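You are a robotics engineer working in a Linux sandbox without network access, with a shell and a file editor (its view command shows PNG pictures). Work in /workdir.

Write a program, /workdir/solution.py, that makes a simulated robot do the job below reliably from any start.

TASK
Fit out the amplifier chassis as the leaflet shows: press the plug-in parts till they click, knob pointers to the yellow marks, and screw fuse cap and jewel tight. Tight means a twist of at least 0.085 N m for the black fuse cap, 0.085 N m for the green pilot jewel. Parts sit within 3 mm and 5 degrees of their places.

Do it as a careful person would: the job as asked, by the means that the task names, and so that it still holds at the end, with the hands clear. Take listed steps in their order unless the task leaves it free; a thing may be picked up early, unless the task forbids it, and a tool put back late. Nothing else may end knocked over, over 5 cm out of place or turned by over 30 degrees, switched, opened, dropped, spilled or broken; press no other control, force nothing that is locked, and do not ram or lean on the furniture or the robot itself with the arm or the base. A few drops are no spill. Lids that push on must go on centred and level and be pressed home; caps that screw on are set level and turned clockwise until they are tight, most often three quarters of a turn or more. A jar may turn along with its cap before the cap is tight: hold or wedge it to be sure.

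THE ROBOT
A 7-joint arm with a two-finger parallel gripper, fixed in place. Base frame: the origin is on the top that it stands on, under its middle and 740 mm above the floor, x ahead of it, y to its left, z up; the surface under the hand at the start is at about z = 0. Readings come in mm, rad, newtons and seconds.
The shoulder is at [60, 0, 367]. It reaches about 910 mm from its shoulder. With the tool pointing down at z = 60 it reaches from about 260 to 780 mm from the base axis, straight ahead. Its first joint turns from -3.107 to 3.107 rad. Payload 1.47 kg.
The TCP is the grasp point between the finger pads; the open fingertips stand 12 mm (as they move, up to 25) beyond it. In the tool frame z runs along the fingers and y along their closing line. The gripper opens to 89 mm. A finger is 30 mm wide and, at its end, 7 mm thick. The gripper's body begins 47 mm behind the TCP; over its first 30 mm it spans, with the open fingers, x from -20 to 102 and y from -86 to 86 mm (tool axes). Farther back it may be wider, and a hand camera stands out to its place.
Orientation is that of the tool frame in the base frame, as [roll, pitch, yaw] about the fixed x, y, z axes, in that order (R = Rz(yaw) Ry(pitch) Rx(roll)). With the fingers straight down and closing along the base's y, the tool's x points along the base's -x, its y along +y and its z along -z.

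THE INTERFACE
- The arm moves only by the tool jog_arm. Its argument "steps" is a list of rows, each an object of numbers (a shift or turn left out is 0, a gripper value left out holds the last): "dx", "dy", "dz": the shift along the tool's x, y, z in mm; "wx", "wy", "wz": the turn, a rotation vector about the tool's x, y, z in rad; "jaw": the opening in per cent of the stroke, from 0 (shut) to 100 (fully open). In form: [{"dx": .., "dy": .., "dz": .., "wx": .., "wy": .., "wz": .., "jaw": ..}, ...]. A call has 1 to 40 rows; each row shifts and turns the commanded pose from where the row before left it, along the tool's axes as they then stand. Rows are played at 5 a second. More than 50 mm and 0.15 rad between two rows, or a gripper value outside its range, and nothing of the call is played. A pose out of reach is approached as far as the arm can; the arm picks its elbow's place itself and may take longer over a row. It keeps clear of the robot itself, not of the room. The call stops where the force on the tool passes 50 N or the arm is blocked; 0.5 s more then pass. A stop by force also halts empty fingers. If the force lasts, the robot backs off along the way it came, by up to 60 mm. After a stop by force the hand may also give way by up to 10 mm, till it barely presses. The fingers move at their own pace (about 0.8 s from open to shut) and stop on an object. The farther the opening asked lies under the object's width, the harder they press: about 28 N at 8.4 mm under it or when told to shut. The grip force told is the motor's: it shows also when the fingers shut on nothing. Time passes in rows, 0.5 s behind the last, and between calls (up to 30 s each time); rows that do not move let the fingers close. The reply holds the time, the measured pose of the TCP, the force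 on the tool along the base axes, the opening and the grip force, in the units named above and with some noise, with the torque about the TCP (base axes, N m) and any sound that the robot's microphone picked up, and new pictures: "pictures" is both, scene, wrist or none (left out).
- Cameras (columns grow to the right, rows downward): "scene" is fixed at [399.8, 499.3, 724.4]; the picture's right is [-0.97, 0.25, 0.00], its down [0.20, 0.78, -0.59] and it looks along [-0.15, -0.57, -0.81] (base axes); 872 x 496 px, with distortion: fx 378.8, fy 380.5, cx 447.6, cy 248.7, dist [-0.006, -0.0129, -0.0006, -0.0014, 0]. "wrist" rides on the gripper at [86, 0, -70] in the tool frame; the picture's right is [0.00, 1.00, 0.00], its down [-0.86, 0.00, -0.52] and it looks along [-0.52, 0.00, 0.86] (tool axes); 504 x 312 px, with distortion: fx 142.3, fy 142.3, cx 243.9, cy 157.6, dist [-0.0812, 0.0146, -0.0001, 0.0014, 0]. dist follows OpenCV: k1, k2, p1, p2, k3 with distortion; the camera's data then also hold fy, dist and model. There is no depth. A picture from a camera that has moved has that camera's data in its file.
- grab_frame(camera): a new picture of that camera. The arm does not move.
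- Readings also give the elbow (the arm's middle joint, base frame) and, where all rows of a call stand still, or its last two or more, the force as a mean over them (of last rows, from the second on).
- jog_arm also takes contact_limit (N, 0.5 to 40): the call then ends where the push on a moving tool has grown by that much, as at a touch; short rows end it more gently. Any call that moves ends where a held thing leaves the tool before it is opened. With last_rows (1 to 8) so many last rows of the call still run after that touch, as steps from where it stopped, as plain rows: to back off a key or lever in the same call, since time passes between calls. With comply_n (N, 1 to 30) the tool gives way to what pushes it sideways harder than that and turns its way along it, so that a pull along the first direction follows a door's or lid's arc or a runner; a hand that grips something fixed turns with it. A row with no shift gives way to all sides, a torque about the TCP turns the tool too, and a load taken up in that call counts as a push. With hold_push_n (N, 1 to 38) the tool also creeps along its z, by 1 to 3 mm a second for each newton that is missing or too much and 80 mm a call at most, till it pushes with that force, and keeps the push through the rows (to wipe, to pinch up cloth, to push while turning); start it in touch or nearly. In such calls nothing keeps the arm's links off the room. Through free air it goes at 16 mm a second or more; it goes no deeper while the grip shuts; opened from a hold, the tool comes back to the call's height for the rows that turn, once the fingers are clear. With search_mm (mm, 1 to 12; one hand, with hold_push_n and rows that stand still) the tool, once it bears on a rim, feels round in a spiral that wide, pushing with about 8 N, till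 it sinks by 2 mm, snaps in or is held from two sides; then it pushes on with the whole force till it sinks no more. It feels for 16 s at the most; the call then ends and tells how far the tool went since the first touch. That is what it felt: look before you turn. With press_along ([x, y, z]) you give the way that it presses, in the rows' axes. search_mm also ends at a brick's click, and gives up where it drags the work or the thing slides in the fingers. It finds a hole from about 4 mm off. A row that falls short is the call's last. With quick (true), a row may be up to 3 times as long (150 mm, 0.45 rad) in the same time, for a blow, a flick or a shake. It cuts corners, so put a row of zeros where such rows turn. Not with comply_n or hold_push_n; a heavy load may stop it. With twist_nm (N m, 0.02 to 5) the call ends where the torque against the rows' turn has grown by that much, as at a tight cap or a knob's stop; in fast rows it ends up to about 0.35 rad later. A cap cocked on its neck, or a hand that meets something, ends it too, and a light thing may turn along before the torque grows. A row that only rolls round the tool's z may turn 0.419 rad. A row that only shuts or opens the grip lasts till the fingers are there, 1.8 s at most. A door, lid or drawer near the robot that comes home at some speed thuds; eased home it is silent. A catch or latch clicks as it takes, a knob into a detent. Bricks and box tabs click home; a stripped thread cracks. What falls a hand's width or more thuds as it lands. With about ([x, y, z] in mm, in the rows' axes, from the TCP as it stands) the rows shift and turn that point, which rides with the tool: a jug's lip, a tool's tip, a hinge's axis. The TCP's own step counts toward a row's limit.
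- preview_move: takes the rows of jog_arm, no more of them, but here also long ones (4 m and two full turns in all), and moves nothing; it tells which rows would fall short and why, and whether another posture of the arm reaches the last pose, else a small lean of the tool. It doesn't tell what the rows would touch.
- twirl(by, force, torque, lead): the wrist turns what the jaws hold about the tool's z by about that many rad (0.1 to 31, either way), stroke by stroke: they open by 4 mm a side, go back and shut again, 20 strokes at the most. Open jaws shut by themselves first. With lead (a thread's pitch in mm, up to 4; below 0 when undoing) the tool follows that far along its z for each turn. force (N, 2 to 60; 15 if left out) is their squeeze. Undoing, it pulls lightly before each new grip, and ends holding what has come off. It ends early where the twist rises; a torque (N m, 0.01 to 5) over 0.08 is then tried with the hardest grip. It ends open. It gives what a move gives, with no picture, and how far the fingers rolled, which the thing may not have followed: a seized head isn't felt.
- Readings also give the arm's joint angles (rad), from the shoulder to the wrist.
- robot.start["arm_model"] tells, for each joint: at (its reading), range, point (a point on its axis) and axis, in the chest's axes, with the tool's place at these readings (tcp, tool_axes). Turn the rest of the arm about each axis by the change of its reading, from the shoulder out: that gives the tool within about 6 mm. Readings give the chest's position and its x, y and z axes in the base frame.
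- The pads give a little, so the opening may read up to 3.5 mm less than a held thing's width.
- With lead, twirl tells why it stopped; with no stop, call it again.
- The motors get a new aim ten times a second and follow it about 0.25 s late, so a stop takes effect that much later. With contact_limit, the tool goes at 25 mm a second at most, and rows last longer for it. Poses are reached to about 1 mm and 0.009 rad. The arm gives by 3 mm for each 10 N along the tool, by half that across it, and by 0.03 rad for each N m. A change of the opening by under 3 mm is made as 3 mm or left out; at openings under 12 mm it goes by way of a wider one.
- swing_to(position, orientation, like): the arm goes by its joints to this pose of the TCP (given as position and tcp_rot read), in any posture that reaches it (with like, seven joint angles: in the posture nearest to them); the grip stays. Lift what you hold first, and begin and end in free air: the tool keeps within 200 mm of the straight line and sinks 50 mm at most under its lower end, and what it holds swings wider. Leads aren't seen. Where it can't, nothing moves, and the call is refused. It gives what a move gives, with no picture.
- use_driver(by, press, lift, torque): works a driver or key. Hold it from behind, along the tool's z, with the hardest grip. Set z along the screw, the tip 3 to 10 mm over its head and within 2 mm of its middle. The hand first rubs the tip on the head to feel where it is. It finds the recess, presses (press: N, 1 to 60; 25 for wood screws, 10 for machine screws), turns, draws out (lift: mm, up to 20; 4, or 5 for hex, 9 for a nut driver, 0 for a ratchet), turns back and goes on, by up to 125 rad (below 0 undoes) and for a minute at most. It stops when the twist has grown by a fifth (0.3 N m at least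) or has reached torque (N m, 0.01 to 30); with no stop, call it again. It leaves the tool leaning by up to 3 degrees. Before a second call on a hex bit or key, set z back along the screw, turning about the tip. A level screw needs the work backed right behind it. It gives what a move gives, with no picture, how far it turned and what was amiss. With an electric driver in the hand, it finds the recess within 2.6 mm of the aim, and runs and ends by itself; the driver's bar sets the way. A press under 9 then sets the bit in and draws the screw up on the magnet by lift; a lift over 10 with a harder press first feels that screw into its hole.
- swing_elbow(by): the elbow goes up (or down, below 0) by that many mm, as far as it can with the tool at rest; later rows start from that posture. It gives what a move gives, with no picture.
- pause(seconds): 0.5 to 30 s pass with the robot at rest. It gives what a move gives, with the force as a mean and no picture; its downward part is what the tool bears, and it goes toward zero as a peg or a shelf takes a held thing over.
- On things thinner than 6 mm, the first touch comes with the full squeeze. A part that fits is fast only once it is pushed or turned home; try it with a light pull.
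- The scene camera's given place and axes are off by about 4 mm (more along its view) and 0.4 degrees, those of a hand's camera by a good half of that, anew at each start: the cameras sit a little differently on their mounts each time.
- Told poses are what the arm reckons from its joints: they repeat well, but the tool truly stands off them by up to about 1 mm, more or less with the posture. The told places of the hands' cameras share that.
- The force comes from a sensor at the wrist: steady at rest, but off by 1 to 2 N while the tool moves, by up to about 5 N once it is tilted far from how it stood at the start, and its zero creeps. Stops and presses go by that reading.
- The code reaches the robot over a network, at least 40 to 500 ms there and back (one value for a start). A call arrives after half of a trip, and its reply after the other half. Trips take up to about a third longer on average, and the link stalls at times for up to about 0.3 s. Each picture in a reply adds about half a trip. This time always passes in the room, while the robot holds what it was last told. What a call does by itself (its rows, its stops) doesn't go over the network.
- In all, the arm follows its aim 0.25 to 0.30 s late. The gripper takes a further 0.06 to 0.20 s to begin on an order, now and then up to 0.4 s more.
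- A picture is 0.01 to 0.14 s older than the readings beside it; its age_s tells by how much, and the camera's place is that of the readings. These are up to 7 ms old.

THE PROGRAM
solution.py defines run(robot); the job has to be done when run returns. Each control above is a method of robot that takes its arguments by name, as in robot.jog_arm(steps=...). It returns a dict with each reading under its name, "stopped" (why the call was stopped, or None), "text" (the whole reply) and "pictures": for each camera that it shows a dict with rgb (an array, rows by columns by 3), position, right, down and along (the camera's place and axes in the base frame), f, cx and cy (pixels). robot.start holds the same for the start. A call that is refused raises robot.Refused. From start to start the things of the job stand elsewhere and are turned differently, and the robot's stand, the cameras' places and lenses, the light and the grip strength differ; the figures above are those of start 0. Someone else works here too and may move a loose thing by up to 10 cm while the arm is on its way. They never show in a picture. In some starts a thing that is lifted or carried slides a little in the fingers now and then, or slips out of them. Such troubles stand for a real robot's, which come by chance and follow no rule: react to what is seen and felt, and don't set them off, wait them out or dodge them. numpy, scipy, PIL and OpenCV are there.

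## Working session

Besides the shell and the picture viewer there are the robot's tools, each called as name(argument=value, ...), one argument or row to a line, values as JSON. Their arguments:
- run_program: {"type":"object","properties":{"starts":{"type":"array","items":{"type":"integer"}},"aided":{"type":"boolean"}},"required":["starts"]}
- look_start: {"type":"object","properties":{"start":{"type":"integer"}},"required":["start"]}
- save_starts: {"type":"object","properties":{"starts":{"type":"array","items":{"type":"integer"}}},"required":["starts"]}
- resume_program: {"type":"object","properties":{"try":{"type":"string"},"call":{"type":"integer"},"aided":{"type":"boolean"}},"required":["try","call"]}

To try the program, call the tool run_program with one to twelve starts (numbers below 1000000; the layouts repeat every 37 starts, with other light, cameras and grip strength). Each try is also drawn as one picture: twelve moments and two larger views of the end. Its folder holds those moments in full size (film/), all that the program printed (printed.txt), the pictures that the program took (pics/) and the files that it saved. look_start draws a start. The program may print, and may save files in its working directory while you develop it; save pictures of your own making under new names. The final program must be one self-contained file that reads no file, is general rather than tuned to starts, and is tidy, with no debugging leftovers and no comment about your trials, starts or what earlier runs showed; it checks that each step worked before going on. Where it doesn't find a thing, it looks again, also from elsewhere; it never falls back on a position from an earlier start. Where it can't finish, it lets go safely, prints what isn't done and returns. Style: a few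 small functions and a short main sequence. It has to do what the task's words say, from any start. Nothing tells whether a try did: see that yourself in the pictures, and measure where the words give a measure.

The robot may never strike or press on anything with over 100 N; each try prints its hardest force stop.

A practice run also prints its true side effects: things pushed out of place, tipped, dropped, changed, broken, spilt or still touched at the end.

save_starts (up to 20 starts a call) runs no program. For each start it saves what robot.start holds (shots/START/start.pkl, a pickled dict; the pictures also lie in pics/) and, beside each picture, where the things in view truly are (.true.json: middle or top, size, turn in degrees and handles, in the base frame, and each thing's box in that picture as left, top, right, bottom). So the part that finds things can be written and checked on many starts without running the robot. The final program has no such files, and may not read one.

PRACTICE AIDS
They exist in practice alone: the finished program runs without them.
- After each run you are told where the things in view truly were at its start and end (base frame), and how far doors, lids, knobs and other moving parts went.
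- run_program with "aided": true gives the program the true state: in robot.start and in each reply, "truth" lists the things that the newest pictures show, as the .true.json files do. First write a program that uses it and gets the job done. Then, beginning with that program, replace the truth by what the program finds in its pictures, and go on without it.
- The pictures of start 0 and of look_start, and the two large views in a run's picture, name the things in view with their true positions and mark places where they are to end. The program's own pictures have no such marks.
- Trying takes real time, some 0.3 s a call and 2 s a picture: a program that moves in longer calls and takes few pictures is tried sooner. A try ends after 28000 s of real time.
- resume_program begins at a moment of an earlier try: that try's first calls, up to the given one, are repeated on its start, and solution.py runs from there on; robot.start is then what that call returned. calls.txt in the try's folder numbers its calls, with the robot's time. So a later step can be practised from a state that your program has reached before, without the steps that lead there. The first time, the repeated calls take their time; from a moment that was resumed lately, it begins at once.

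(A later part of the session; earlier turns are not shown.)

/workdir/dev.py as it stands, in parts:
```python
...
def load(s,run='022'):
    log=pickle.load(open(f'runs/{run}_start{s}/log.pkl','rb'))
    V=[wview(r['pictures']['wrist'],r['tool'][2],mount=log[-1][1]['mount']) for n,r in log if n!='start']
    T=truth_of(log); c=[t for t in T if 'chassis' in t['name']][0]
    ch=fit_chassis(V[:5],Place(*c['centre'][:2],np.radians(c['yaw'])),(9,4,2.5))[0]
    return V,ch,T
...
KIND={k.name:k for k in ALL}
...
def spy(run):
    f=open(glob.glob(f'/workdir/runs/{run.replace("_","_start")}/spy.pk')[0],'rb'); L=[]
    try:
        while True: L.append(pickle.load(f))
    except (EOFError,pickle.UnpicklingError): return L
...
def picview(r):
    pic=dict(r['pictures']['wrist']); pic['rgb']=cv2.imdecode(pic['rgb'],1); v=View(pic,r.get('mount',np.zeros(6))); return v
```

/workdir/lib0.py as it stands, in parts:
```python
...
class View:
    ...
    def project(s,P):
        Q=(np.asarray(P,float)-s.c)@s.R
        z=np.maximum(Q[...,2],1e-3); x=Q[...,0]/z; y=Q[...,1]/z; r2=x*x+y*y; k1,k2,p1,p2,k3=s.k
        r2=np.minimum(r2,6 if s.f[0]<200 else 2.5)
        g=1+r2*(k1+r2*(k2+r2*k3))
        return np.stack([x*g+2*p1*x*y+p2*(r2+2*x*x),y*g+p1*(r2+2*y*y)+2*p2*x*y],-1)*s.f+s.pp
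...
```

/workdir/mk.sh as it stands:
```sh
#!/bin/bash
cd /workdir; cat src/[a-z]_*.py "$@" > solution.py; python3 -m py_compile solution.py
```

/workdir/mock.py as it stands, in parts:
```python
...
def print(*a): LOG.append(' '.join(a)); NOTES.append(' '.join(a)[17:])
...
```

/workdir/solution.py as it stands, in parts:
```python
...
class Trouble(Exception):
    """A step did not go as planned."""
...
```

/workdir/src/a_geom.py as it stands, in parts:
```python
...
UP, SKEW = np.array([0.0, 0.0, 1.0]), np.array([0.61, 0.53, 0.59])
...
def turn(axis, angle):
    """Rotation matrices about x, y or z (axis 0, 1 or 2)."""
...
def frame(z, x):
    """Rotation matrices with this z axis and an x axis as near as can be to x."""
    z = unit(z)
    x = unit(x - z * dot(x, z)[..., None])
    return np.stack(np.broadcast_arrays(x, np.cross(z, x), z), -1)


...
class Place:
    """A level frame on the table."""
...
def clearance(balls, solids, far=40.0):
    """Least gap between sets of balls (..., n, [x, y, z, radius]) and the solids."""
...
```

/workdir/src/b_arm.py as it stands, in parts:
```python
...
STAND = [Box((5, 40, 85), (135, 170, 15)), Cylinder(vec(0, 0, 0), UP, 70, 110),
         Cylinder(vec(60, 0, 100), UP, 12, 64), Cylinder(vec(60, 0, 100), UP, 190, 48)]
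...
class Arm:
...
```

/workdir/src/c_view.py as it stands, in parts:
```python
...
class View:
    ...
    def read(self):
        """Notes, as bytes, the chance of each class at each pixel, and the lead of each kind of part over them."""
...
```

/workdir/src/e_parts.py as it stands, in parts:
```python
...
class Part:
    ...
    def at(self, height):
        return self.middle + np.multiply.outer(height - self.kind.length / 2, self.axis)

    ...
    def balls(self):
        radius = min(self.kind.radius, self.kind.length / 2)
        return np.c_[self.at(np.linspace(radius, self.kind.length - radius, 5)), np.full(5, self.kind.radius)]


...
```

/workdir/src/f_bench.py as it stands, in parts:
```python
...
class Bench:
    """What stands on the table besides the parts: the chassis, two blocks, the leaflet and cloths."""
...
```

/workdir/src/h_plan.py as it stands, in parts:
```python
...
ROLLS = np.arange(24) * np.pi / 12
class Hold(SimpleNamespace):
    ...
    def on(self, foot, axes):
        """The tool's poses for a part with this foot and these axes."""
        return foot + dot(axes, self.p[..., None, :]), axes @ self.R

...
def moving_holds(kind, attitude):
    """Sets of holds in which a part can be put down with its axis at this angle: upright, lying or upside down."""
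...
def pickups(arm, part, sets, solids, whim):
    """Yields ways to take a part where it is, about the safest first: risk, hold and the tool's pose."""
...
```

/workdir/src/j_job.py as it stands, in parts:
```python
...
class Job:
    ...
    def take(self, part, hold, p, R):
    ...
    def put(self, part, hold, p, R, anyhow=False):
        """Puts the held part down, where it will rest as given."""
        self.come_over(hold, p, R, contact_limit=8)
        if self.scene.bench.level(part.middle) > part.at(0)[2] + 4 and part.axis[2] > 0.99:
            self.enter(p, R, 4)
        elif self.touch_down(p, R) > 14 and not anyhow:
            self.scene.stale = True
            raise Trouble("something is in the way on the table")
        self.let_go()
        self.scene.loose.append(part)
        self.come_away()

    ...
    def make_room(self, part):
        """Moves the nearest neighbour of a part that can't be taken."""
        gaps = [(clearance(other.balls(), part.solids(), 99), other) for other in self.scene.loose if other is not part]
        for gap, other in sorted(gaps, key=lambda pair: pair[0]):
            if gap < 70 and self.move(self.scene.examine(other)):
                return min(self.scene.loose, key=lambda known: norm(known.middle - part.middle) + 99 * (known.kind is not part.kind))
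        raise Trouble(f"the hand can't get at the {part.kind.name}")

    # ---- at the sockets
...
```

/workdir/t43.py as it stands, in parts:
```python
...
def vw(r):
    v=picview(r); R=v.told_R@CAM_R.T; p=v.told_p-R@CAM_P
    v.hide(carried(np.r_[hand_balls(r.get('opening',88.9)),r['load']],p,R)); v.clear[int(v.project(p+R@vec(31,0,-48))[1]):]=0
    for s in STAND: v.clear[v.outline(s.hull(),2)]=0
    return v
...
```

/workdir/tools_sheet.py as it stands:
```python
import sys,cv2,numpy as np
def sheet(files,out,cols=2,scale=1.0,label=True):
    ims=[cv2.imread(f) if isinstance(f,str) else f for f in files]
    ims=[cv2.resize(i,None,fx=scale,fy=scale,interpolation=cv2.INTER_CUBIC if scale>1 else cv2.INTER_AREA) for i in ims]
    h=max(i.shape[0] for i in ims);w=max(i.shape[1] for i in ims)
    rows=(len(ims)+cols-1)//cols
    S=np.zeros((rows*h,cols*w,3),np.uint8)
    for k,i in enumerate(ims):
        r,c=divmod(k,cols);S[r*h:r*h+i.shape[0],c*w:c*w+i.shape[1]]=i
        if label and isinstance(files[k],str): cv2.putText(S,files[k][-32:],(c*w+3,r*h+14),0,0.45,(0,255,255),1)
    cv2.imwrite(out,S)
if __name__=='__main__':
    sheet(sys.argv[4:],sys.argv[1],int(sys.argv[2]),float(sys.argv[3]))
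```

```bash
cd /workdir && cat src/c_view.py src/g_sight.py; head -c 900 src/z_weights.py; echo ...; tail -n 5 src/z_weights.py | cut -c1-200
```

```text
# ---------------------------------------------------------------- pictures

DECK_TOP, BLOCK_FACE, PRINT, CLOTH, FIRST_KIND = range(1, 6)


def network(rgb, channels, layers, outputs, weights):
    """Runs a small convolutional network over a picture; its outputs are maps. The layers are
    b: a residual block, d: down to half the size, u: up again. The weights are signed bytes, packed."""
    stream = io.BytesIO(lzma.decompress(base64.b85decode("".join(weights.split()))))

    def take(*shape):
        return np.frombuffer(stream.read(np.prod(shape)), np.int8).reshape(shape) / np.float32(48)

    tones = np.log((np.pad(rgb, ((1, 1), (1, 1), (0, 0)), "edge") + np.float32(8)) / 128)
    tones = tones @ np.float32([[-1.2, 4.8, 0], [-0.4, -8.4, 1.5], [1.6, 3.6, 0]]) + np.float32([1.2, 0, 0])
    x = np.tensordot(sliding_window_view(tones, (4, 4), (0, 1))[::2, ::2], take(3, 4, 4, channels), 3) + take(channels)
    skipped = []
    for layer in layers:
        if layer == "d":
            skipped.append(x)
            x = cv2.resize(x, None, fx=0.5, fy=0.5)
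        elif layer == "u":
            x = (cv2.resize(x, None, fx=2, fy=2) + skipped.pop()) / 2
        else:
            hidden = np.maximum(np.tensordot(x, take(channels, channels), 1) + take(channels), 0)
            x = x + cv2.merge([cv2.filter2D(plane, -1, take(3, 3), borderType=cv2.BORDER_CONSTANT)
                               for plane in cv2.split(hidden)])
    return np.tensordot(x, take(channels, outputs), 1) + take(outputs)


class View:
    """A picture with its camera. mount corrects the camera's given place and axes."""

    def __init__(self, picture, mount=np.zeros(6)):
        self.rgb = picture["rgb"].astype(np.uint8)
        self.told_p = vec(*picture["position"])
        self.told_R = Rotation.from_matrix(vec(picture["right"], picture["down"], picture["along"]).T).as_matrix()
        self.f, self.middle = vec(picture["f"], picture.get("fy", picture["f"])), vec(picture["cx"], picture["cy"])
        self.dist, self.size = vec(*picture["dist"]), vec(*self.rgb.shape[1::-1])
        self.clear = np.ones(self.rgb.shape[:2], np.uint8)
        self.remount(mount)
        self.read()

    def read(self):
        """Notes, as bytes, the chance of each class at each pixel, and the lead of each kind of part over them."""
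        height, width = self.clear.shape
        maps = network(np.pad(self.rgb, ((0, -height % 16), (0, -width % 16), (0, 0)), "edge"), **CLASS_NET)
        chances = np.moveaxis(softmax(cv2.resize(maps, None, fx=2, fy=2)[:height, :width], -1), -1, 0).copy()
        self.classes = np.uint8(255 * chances[:FIRST_KIND])
        leads = np.arctanh(0.9 * (chances[FIRST_KIND:] - chances[:FIRST_KIND].sum(0)))
        self.evidence = dict(zip(KINDS, np.uint8(128.5 + 86 * leads)))

    def remount(self, mount):
        self.mount, self.p, self.R = mount, self.told_p + self.told_R @ mount[:3], self.told_R @ rotation(mount[3:])

    def project(self, points):
        """Columns and rows of points; points outside the field of view land outside the picture."""
        local = (points - self.p.astype(points.dtype)) @ self.R.astype(points.dtype)
        depth = np.maximum(local[..., 2], 1e-3)
        x, y = local[..., 0] / depth, local[..., 1] / depth
        k1, k2, p1, p2, k3, fx, fy, cx, cy = np.r_[self.dist, self.f, self.middle].tolist()
        r2 = np.minimum(x * x + y * y, 1.3 * float(norm(self.size / 2 / self.f)) ** 2)
        gain = 1 + r2 * (k1 + r2 * (k2 + r2 * k3)) + 2 * (p1 * np.clip(y, -3, 3) + p2 * np.clip(x, -3, 3))
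        return np.stack([(x * gain + p2 * r2) * fx + cx, (y * gain + p1 * r2) * fy + cy], -1)

    def pick(self, image, points):
        """Values of an image of this picture's size where the points show, zero outside it."""
        return sample(image, self.project(points))

    def outline(self, points, grow=0):
        """A mask of the pixels that the hull of the points covers, grown by some pixels."""
        mask = np.zeros_like(self.clear)
        ahead = points[unit(points - self.p) @ self.R[:, 2] > 0.15]
        if len(ahead) > 2:
            corners = cv2.convexHull(np.round(self.project(ahead)).astype(np.int32))
            cv2.fillConvexPoly(mask, corners, 1)
            if grow:
                cv2.polylines(mask, [corners], True, 1, 2 * grow)
        return mask > 0

    def hide(self, balls):
        """Marks what these balls cover as not to be trusted."""
        for ball in balls[(balls[:, :3] - self.p) @ self.R[:, 2] > balls[:, 3]]:
            sight = frame(ball[:3] - self.p, self.R[:, 0])
            self.clear[self.outline(ball[:3] + (ball[3] + 2) * heading(np.arange(12) * np.pi / 6) @ sight.T)] = 0


def sample(image, pixels):
    flat = np.clip(pixels, -9, 9999).astype(np.float32).reshape(-1, 2)
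    rows = np.concatenate([flat, np.zeros((1024 - len(flat) % 1024, 2), np.float32)]).reshape(-1, 1024, 2)
    values = cv2.remap(image, rows, None, cv2.INTER_LINEAR)
    return values.reshape((-1,) + image.shape[2:])[:len(flat)].reshape(pixels.shape[:-1] + image.shape[2:])


def disc(radius):
    return cv2.getStructuringElement(cv2.MORPH_ELLIPSE, (2 * radius + 1,) * 2)


def sheet(xs, ys, z):
    """A level sheet of points, x growing to the right and y downward."""
    return np.stack(np.broadcast_arrays(xs, ys[:, None], z), -1)


def overhead(views, label, points):
    """The chance of a class at the points, the nearest views counting most."""
    total, weights = 0, 1e-12
    for view in views:
        pixels = view.project(points.astype(np.float32))
        weight = sample(view.clear, pixels) * (200 / norm(points - view.p)) ** 6
        total, weights = total + weight * sample(view.classes[label], pixels), weights + weight
    return np.float32(total / weights / 255)

# ---------------------------------------------------------------- finding parts


def axis_of(poses):
    """The axes of poses (x, y, tilt, azimuth)."""
    return heading(poses[..., 3]) * np.sin(poses[..., 2:3]) + UP * np.cos(poses[..., 2:3])


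LEAN_GAIN, HOLE_GAIN, VOTE = 0.04, 0.12, 0.1


def thinned(points, scores, apart, most):
    """Indices of the best points that keep apart from each other."""
    kept, left = [], np.argsort(-scores)
    while len(left) and len(kept) < most:
        kept.append(left[0])
        left = left[norm(points[left] - points[left[0]]) > apart]
    return np.array(kept, int)


class Search:
    """A search for parts in some views. What is known to be there is struck out of them."""

    def __init__(self, views, bench, known=()):
        self.views, self.bench, self.rooms = views, bench, [bench.headroom(view) for view in views]
        self.known, self.struck = known, {kind: [room.copy() for room in self.rooms] for kind in KINDS}
        for part in known:
            self.strike(part)

    def strike(self, part):
        for view, room in zip(self.views, self.struck[part.kind]):
            room[view.outline(part.hull(), 1)] = 0

    def says(self, points):
        """How much each view has a say about each point."""
        around = points[:, None] + vec((9, 9, 9), (-9, -9, 9), (9, -9, 0), (-9, 9, 0))
        weights = np.array([(view.pick(room, around) + around[..., 2] > 255).mean(1)
                            * (200 / np.maximum(norm(points - view.p), 170)) ** 2.5
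                            for view, room in zip(self.views, self.rooms)])
        weights *= weights > 0.15 * weights.max(0)
        return weights / (weights.sum(0) + 0.1)

    def hint(self, kind, points, weights):
        """How far the views agree that this kind is at the points."""
        return sum(weight * (view.pick(view.evidence[kind], points) / 128 - 1) * (view.pick(room, points) > 0)
                   for view, room, weight in zip(self.views, self.struck[kind], weights))

    def support(self, kind, middles, axes, weights, count):
        """The area over which the views agree with parts in these poses (sets, poses, 3), less that over which
        they disagree; and the area that the parts show. Both are in units of the part's size."""
        local, normals = kind.surface(count)
        total, area = np.zeros((2,) + middles.shape[:-1])
        for view, room, weight in zip(self.views, self.struck[kind], weights):
            near = weight > 0
            if near.any():
                R, offsets = np.float32(frame(axes[near], view.p - middles[near])), np.float32(view.p - middles[near])
                points = np.float32(middles[near])[..., None, :] + local @ np.swapaxes(R, -1, -2)
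                pixels = view.project(points)
                sight = offsets[..., None, :] @ R - local
                facing = np.maximum(dot(sight, normals), 0) / norm(sight) ** 3 * dot(offsets, offsets).mean(-1)[:, None, None]
                shown = facing * np.clip(points[..., 2] + sample(room, pixels) - 254, 0, 1)
                values = sample(view.evidence[kind], pixels) / np.float32(128) - 1
                total[near] += weight[near, None] * dot(shown, values)
                area[near] += weight[near, None] * (facing + shown).sum(-1) / 2
        return vec(total, area) / (2 * kind.radius * kind.length)

    def rested(self, kind, poses):
        """Middles and axes of parts in these poses (x, y, tilt, azimuth) that rest on their lowest points."""
        axes, places = axis_of(poses), poses[..., :3] * (1, 1, 0)
        skin = np.float32(kind.skin) @ np.float32(np.swapaxes(frame(axes, np.cross(UP, heading(poses[..., 3]))), -1, -2))
        lowest = skin[..., 2].min(-1, keepdims=True)
        ground = self.bench.level(np.float32(places)[..., None, :] + skin) * (skin[..., 2] < lowest + 1.5)
        return places + UP * (ground.max(-1, keepdims=True) - lowest), axes

    def rate(self, part):
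        part.score, area = self.support(part.kind, part.middle[None, None], part.axis[None, None],
                                        self.says(part.middle[None]), 300)[:, 0, 0]
        part.score += HOLE_GAIN * area * (part.at(0)[2] < self.bench.level(part.middle) - 3 and part.axis[2] == 1)
        part.sureness = part.score / (area + 0.1)
        part.score += VOTE * self.vote(part) * area
        return part

    def vote(self, part):
        """How strongly the looks of a part's ends say that its axis points to its top rather than its foot."""
        steps, total, weights = np.linspace(-0.92, 0.92, 24) * (part.kind.radius + 5), 0, 0.5
        for side in (-1, 1):
            end = part.middle + side * (part.kind.length / 2 - 3) * part.axis
            for view, room in zip(self.views, self.rooms):
                axes = frame(view.p - end, side * part.axis)
                facing, points = axes[:, 2] @ part.axis * side, end + sheet(steps, steps, 0) @ axes.T
                shown = (view.pick(room, points) + points[..., 2] > 255)[6:-6, 6:-6].mean()
                if facing > -0.25 and shown > 0.6 and norm(view.p - end) < 300:
                    patch = cv2.remap(view.rgb, np.float32(view.project(points)), None, cv2.INTER_CUBIC)
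                    weight = (0.4 + max(facing, 0)) * min(180 / norm(view.p - end), 1) ** 2
                    total += weight * side * network(patch, **END_NET)[..., KINDS.index(part.kind)].mean()
                    weights += weight
        return total / weights

    def settle(self, kind, poses):
        """The parts near these poses that suit the views best: resting so, or leaning if that is clearly better."""
        def leaning(rows):
            axes = unit(rows[..., 3:])
            hover = rows[..., 2:3] - kind.drop(axes)[..., None] - (0, BLOCK_TOP, DECK)
            return self.support(kind, rows[..., :3], axes, weights, 120)[0] - 0.015 * np.abs(hover).min(-1)

        weights = self.says(self.rested(kind, poses)[0])
        poses, score = climb(lambda x: self.support(kind, *self.rested(kind, x), weights, 120)[0], poses, vec(4, 4, 0, 0.2), 8, 16)
        resting = np.hstack(self.rested(kind, poses))
        free, gain = climb(leaning, resting, vec(4, 4, 4, 0.25, 0.25, 0.25), 12, 20)
        tilted = np.abs(np.arccos(unit(free[:, 3:])[:, 2]) - poses[:, 2]) > 0.2
        return [self.rate(Part(kind, row[:3], unit(row[3:])))
                for row in np.where((tilted & (gain > score + LEAN_GAIN))[:, None], free, resting)]

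    def in_hole(self, kind, centre):
        middle = centre + UP * (kind.length / 2 - kind.sunk)
        weights = self.says(middle[None] + UP * kind.sunk)
        found = climb(lambda x: self.support(kind, x, 0 * x + UP, weights, 300)[0], middle[None], vec(1.2, 1.2, 0), 6, 12)[0][0]
        return self.rate(Part(kind, found if norm(found - middle) < 4 else middle))

    def candidates(self, kind, spots, most=6):
        """The likeliest parts of a kind at the spots, which lie on the ground."""
        holes = [self.in_hole(kind, centre) for holder, centre, _ in self.bench.holes
                 if holder is kind and norm((spots - centre)[:, :2]).min() < 8
                 and not any(part.kind is kind and norm((part.middle - centre)[:2]) < 8 for part in self.known)]
        weights = self.says(spots + UP * kind.radius)
        hint = np.max([self.hint(kind, spots + UP * z, weights) for z in (kind.radius, kind.length / 2)], 0)
        best = thinned(spots[hint > -0.3], hint[hint > -0.3], kind.radius / 2, 12 * most)
        if not len(best):
            return holes
        spots, weights = spots[hint > -0.3][best], weights[:, hint > -0.3][:, best]
        ways = vec((0, 0), (np.pi, 0), *((kind.tilt, azimuth) for azimuth in np.arange(16) * np.pi / 8))
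        poses = np.dstack(np.broadcast_arrays(*spots[:, :2].T[..., None], *ways.T))
        score, poses = self.support(kind, *self.rested(kind, poses), weights, 40)[0].ravel(), poses.reshape(-1, 4)
        poses = poses[thinned(np.c_[poses[:, :2], kind.length / 3 * axis_of(poses)], score, kind.length / 3, most)]
        flipped = np.c_[poses[:, :2], np.where(poses[:, 2] == kind.tilt, kind.tilt, np.pi - poses[:, 2]), poses[:, 3] + np.pi]
        filled = [solid for part in self.known for solid in part.solids()]
        return holes + [part for part in self.settle(kind, np.r_[poses, flipped])
                        if clearance(np.r_[part.middle, 0][None], filled) > 0
                        and not any(part.axis[2] > 0.9 and norm((part.middle - hole.middle)[:2]) < 6 for hole in holes)]

    def find(self, kind, count, area):
        """Up to count parts of a kind over the level points of area, best first."""
        spots, found = area + UP * self.bench.level(area)[:, None], []
        for _ in range(count):
            taken = [solid for part in found for solid in part.solids()]
            options = [part for part in self.candidates(kind, spots) if clearance(np.r_[part.middle, 0][None], taken) > 2]
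            if options:
                found.append(max(options, key=lambda part: part.score))
                self.strike(found[-1])
        return found


# ---------------------------------------------------------------- the networks

# What a pixel shows: the room, the deck, a block, the leaflet, a cloth, or one of KINDS.
CLASS_NET = dict(channels=48, layers="bdbbdbbdbbubbubub", outputs=16, weights="""
{Wp48S^xk9=GL@E0stWa761SMbT8$j;Dg^~W&i+ty`BEQ<Cx$-NowxS`|-_F;s6Y5@BH{;hjoO66O6I5=zY0AsPnYv2*crMu(>-DX?_ID-Eeve>BqO@`%1El
TfrW`(<L9hjp(0Xygh0W-wMEOl-1F$4OZ8>byQ;&z7D=oxk~S&m%zz^Odch)-?#&)o7z7`(!O)|9u-B}5tT8+mj=B(f<P3k+Hdq54OIf9&v|MfJl<rn%<czt
LG54tPU9a%&u-hFWbjaon9^@;ziOb$RUP|Q5q>cTC&FVP(?qAsnG-<z%&7EW*oTG5!1D|^S)Wzcu!o)*9)|^*WDTcer>M8XR3;UYo&WlQo>24_k9(@FUkT_?
M?Ewp%QU$Vxm>pn49WxhAi*?BPA7~x$qH~+T%&HNLUQOdtTu2dkm6q51+;&lxW(t_+`sHjKyRgdec#0=C*MY{ojxSx^Nd7|@9GH>qiIu1`k9WP?8n&^A|xxo
S^Lo(pqa+XrUf=n$DvNja+-dP2p@>5ni(G#%v%ROz^}!-hRbi~#fs85NpEJ_`M8M2R9j<oVs2|Py@-{fK|+^+>9auoCIV>mrfDXTdupI;{1%RI_KJ>JOGXam
#F(9?xkG<e$eDwxdpV-YH1K-X?ues70j9woRm?-#...
HVrC85VKREK`-t!I5F<^CVC@sPnf>r_T)Z}LPU)+5!-)UEKT1#P0u7#yPk(#pn6jxGIfpU^5qB)G(GK?ywmcsLXFQSO=|;RV?|fQClJaQzi^QvIWDRvQ;zT&
)%UMnlqO3EQHD+XBazdcD_3A5OQj&SQRiM=<4GQ&f;=g$-}+TZS8%$EJ*RiTUWImpN%GZ@T1@PkB%`!Re5Or}`z0u#&#98FK?4&3#YO6lIO(?%?rriX2y)K_
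AKHNeeXs0)v7AA3O-X~KWiYQjE>mL#lg=2l*Uvk=y7UrY#7VzLG=lf7-O`y>B$KMJY|DA*r@DUb#D>QKs&wlsyiG;?VSuDvoas<2xQOHT@MH~MGUoFWfTfQu
J=HA3Rax8^p<~pd00000^wVS5Ck3!t00F8d%P{}|QQEe#vBYQl0ssI200dcD
""")
```

```bash
cd /workdir && export OMP_NUM_THREADS=1 OPENBLAS_NUM_THREADS=1 && cat > t77.py <<'E'
exec(open('t43.py').read().split("if __name__")[0])
L=spy('042_210'); k=[i for i,x in enumerate(L) if x[1]=='belief'][0]; G=[x[3] for x in L[:k] if x[1]=='grab_frame']
V=[vw(dict(r,mount=G[-1]['mount'])) for r in G]; ch=Place(*L[k][3]['belief'][2]); B=Bench(V,ch)
b=[x for x in L if x[1]=='belief' and x[0]==459][0][3]['belief']
pickle.dump((B,b),open('data/c210.pk','wb'))
E
python3 t77.py; cat > t78.py <<'E'
exec(open('dev.py').read())
START=pickle.load(open(sorted(glob.glob('shots/*/start.pkl'))[0],'rb'))
arm=Arm(SimpleNamespace(start=START)); B,b=pickle.load(open('data/c210.pk','rb'))
loose=[Part(KIND[n],m,a) for n,m,a,s in b[0]]; fitted=[Part(KIND[n],m,a) for n,m,a in b[1]]
part=[p for p in loose if p.kind is PREAMP_VALVE and p.middle[1]>480][0]
solids=B.solids+B.sockets+STAND+[s for p in loose+fitted if p is not part for s in p.solids()]
print(part.middle,part.axis,B.blocks[0].take(part.middle),B.blocks[1].take(part.middle),[bl.R.T@part.axis for bl in B.blocks])
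print([ (type(s).__name__,round(float(clearance(part.balls(),[s],200)))) for s in solids if clearance(part.balls(),[s],200)<120])
for att in (0,part.kind.tilt):
    axes=frame(part.axis, UP + SKEW / 1000) @ turn(2, ROLLS)
    for holds in moving_holds(part.kind,att):
        p,R=holds.on(part.at(0),axes[:,None]); rolls,index=np.nonzero((R[...,2,2]<-.33)&(np.abs(R[...,2,1])<.3)); p,R=p[rolls,index],R[rolls,index]
        gap=holds.gap(p,R,solids); i=gap.argmax(); print(att,holds.opening,len(gap),gap.max().round(1),(gap>-2).sum(),(gap>1.2).sum(),holds.risk[index[i]].round(1), 'tilt',np.degrees(np.arccos(-R[i,2,2])).round(), 'cross',R[i,2,1].round(2))
    print([round(x[0],1) for x in pickups(arm,part,moving_holds(part.kind,att),solids,lambda:0)])
E
python3 t78.py; cat mock72.txt; sed -n 178,200p runs/042_start210/trace.txt | cut -c1-200
```

```text
[429.52 494.    10.5 ] [-0.31 -0.95  0.  ] [ -3.24 139.85  10.5 ] [-623.95  139.94   10.5 ] [array([ 0.95, -0.31,  0.  ]), array([ 0.95, -0.31,  0.  ])]
[('Box', 108), ('Box', -2), ('Box', 79), ('Box', 116), ('Heap', -7)]
0 33.0 2355 -9.2 0 0 3.7 tilt 39.0 cross -0.26
0 27.0 2307 -9.6 0 0 3.9 tilt 39.0 cross 0.26
[]
1.5707963267948966 33.0 6954 -4.4 0 0 2.4 tilt 15.0 cross 0.26
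1.5707963267948966 27.0 6786 -5.5 0 0 3.2 tilt 15.0 cross 0.26
1.5707963267948966 73.0 4134 0.6 11 0 3.1 tilt 0.0 cross 0.0
1.5707963267948966 67.0 4134 0.7 13 0 3.8 tilt 0.0 cross 0.0
[]
      <knob [144.5 459.9   9.5] up s0.68 v0.0>
[529] examine <preamp valve [429.8 495.1  10.5] [-0.3, -0.95, 0.0] s0.70 v0.0>
[529] take <preamp valve [429.8 495.1  10.5] [-0.3, -0.95, 0.0] s0.70 v0.0> (lean 90 w58.6 o73 send h0 r3.0) [433.8 495.   28.4] tilt0
[538] put <preamp valve [285.3 666.7  10.5] [-0.87, 0.5, 0.0] s1.00 v0.0> (lean 90 w58.6 o73 send h0 r3.0) [284.3 662.8  28.4] tilt0
[541] ~T0.9
[550] examine <preamp valve [281.9 667.1  10.5] [-0.84, 0.55, 0.0] s0.72 v0.0>
[550] take <preamp valve [281.9 667.1  10.5] [-0.84, 0.55, 0.0] s0.72 v0.0> (lean 130 w21.0 o33 s2.5 h39 r1.6) [287.3 663.5  32.1] tilt40
[560] put <preamp valve [ 330.3 -332.5   10.5] [-0.87, 0.5, 0.0] s1.00 v0.0> (lean 130 w21.0 o33 s2.5 h39 r1.6) [ 335.9 -335.7   32.1] tilt40
[564] ~T2.5
[573] examine <preamp valve [ 332.6 -333.1   10.5] [-0.86, 0.5, 0.0] s0.53 v0.0>
[573] take <preamp valve [ 332.6 -333.1   10.5] [-0.86, 0.5, 0.0] s0.53 v0.0> (lean -25 w21.0 o33 s-5.0 h20 r0.9) [ 321.3 -326.5   26.1] tilt65
[583] put <preamp valve [ 270.3 -334.    29.5] up s1.00 v0.0> (lean -25 w21.0 o33 s-5.0 h20 r0.9) [ 283.8 -341.8   42.6] tilt25
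[585] REFUSED swing_to 
[590] ~T0.5
[599] examine <preamp valve [ 269.3 -332.9   29.5] up s0.70 v0.0>
[599] take <preamp valve [ 269.3 -332.9   29.5] up s0.70 v0.0> (lean -0 w21.0 o33 s0.0 h24 r0.7) [ 269.3 -332.9   49. ] tilt0
[608] ~insert
[612] ~sh0.1
[613] ~T8.4
[614] ~-1.4/2
[615] ~-0.9/6
[616] ~-0.6/8
[617] ~-1.2/11
```

```bash
cd /workdir && export OMP_NUM_THREADS=1 OPENBLAS_NUM_THREADS=1 && cat > t79.py <<'E'
exec(open('t43.py').read().split("if __name__")[0])
B,b=pickle.load(open('data/c210.pk','rb'))
L=spy('042_210'); G=[x for x in L if x[1]=='grab_frame' and 450<x[0]<460]
ims=[]
for x in G[-2:]:
    v=picview(x[3]); im=cv2.resize(v.rgb[...,::-1],None,fx=2,fy=2,interpolation=cv2.INTER_CUBIC)
    for h in B.cloths:
        for c in cv2.findContours(np.uint8(h.map<0),0,1)[0]:
            P=h.place.put(np.c_[4*c[:,0]+h.corner,np.full(len(c),10)]); 
            for u in v.project(P): cv2.circle(im,(int(2*u[0]),int(2*u[1])),1,(0,255,0),-1)
    ims.append(im)
cv2.imwrite('v/a.png',np.vstack(ims))
E
python3 t79.py; cat mock72.txt
```

```text
(no output)
```

View /workdir/v/a.png

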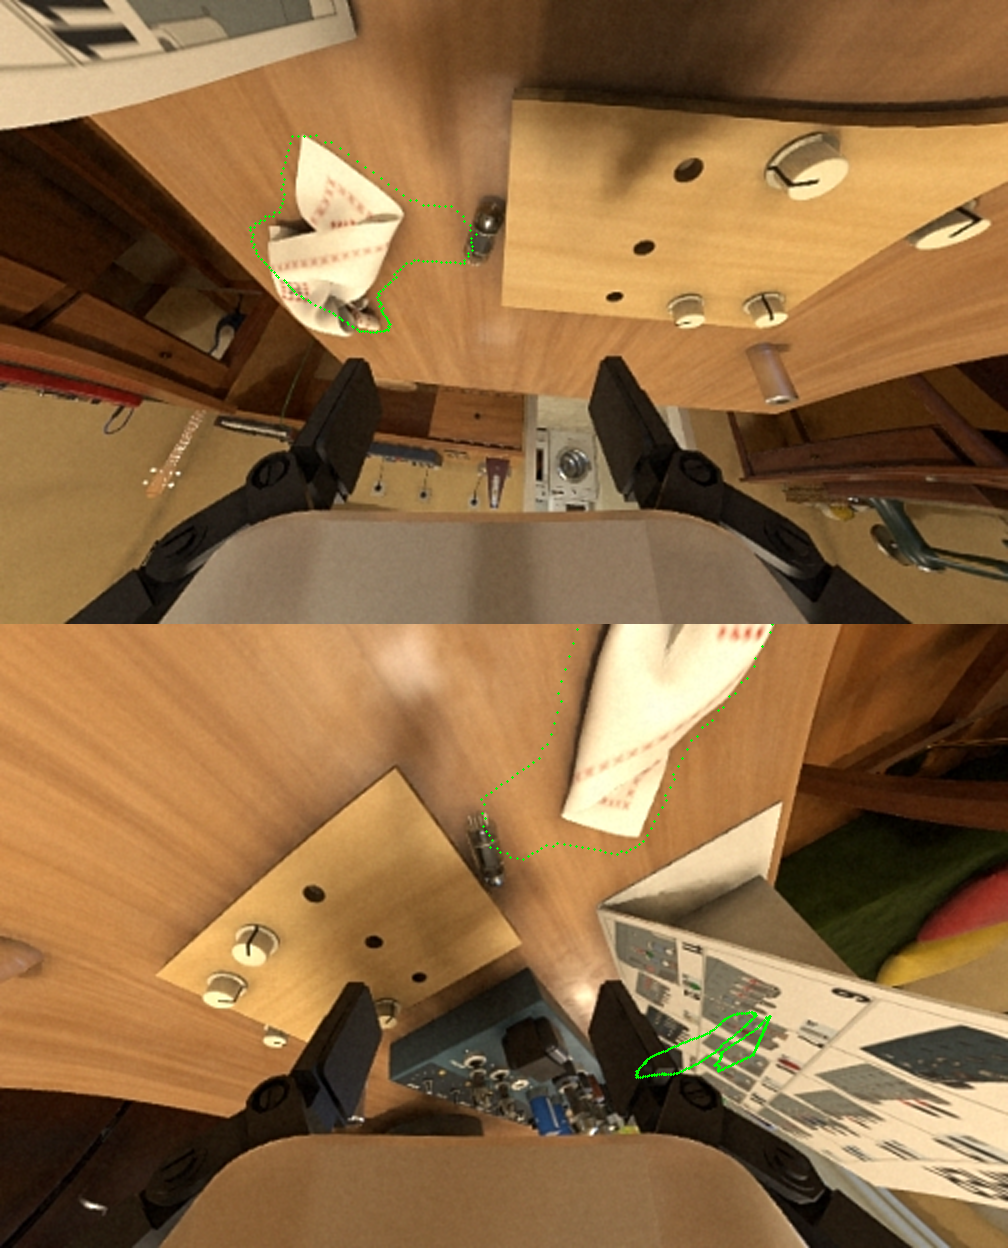

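```bash
cd /workdir && export OMP_NUM_THREADS=1 OPENBLAS_NUM_THREADS=1 && cp -r src old/src14 && python3 - <<'E'
p='src/j_job.py'; s=open(p).read()
a='''        raise Trouble(f"the hand can't get at the {part.kind.name}")
'''
assert s.count(a)==1
s=s.replace(a,'        self.scene.stale = True\n'+a)
open(p,'w').write(s)
E
./mk.sh; sleep 100; cat mock72.txt; pgrep -f mock.py; wc -c solution.py
```

```text
15012
15016
133056 solution.py
```

```bash
cd /workdir; for i in $(seq 50); do pgrep -f "python3 mock.py" >/dev/null || break; sleep 5; done; cat mock72.txt
```

```text
35 205s calls 908 {'routes': 157, 'troute': 35, 'legs': 275, 'rad': 371, 'takes': 28, 'noroute': 2, 'retreat': 2} 
```

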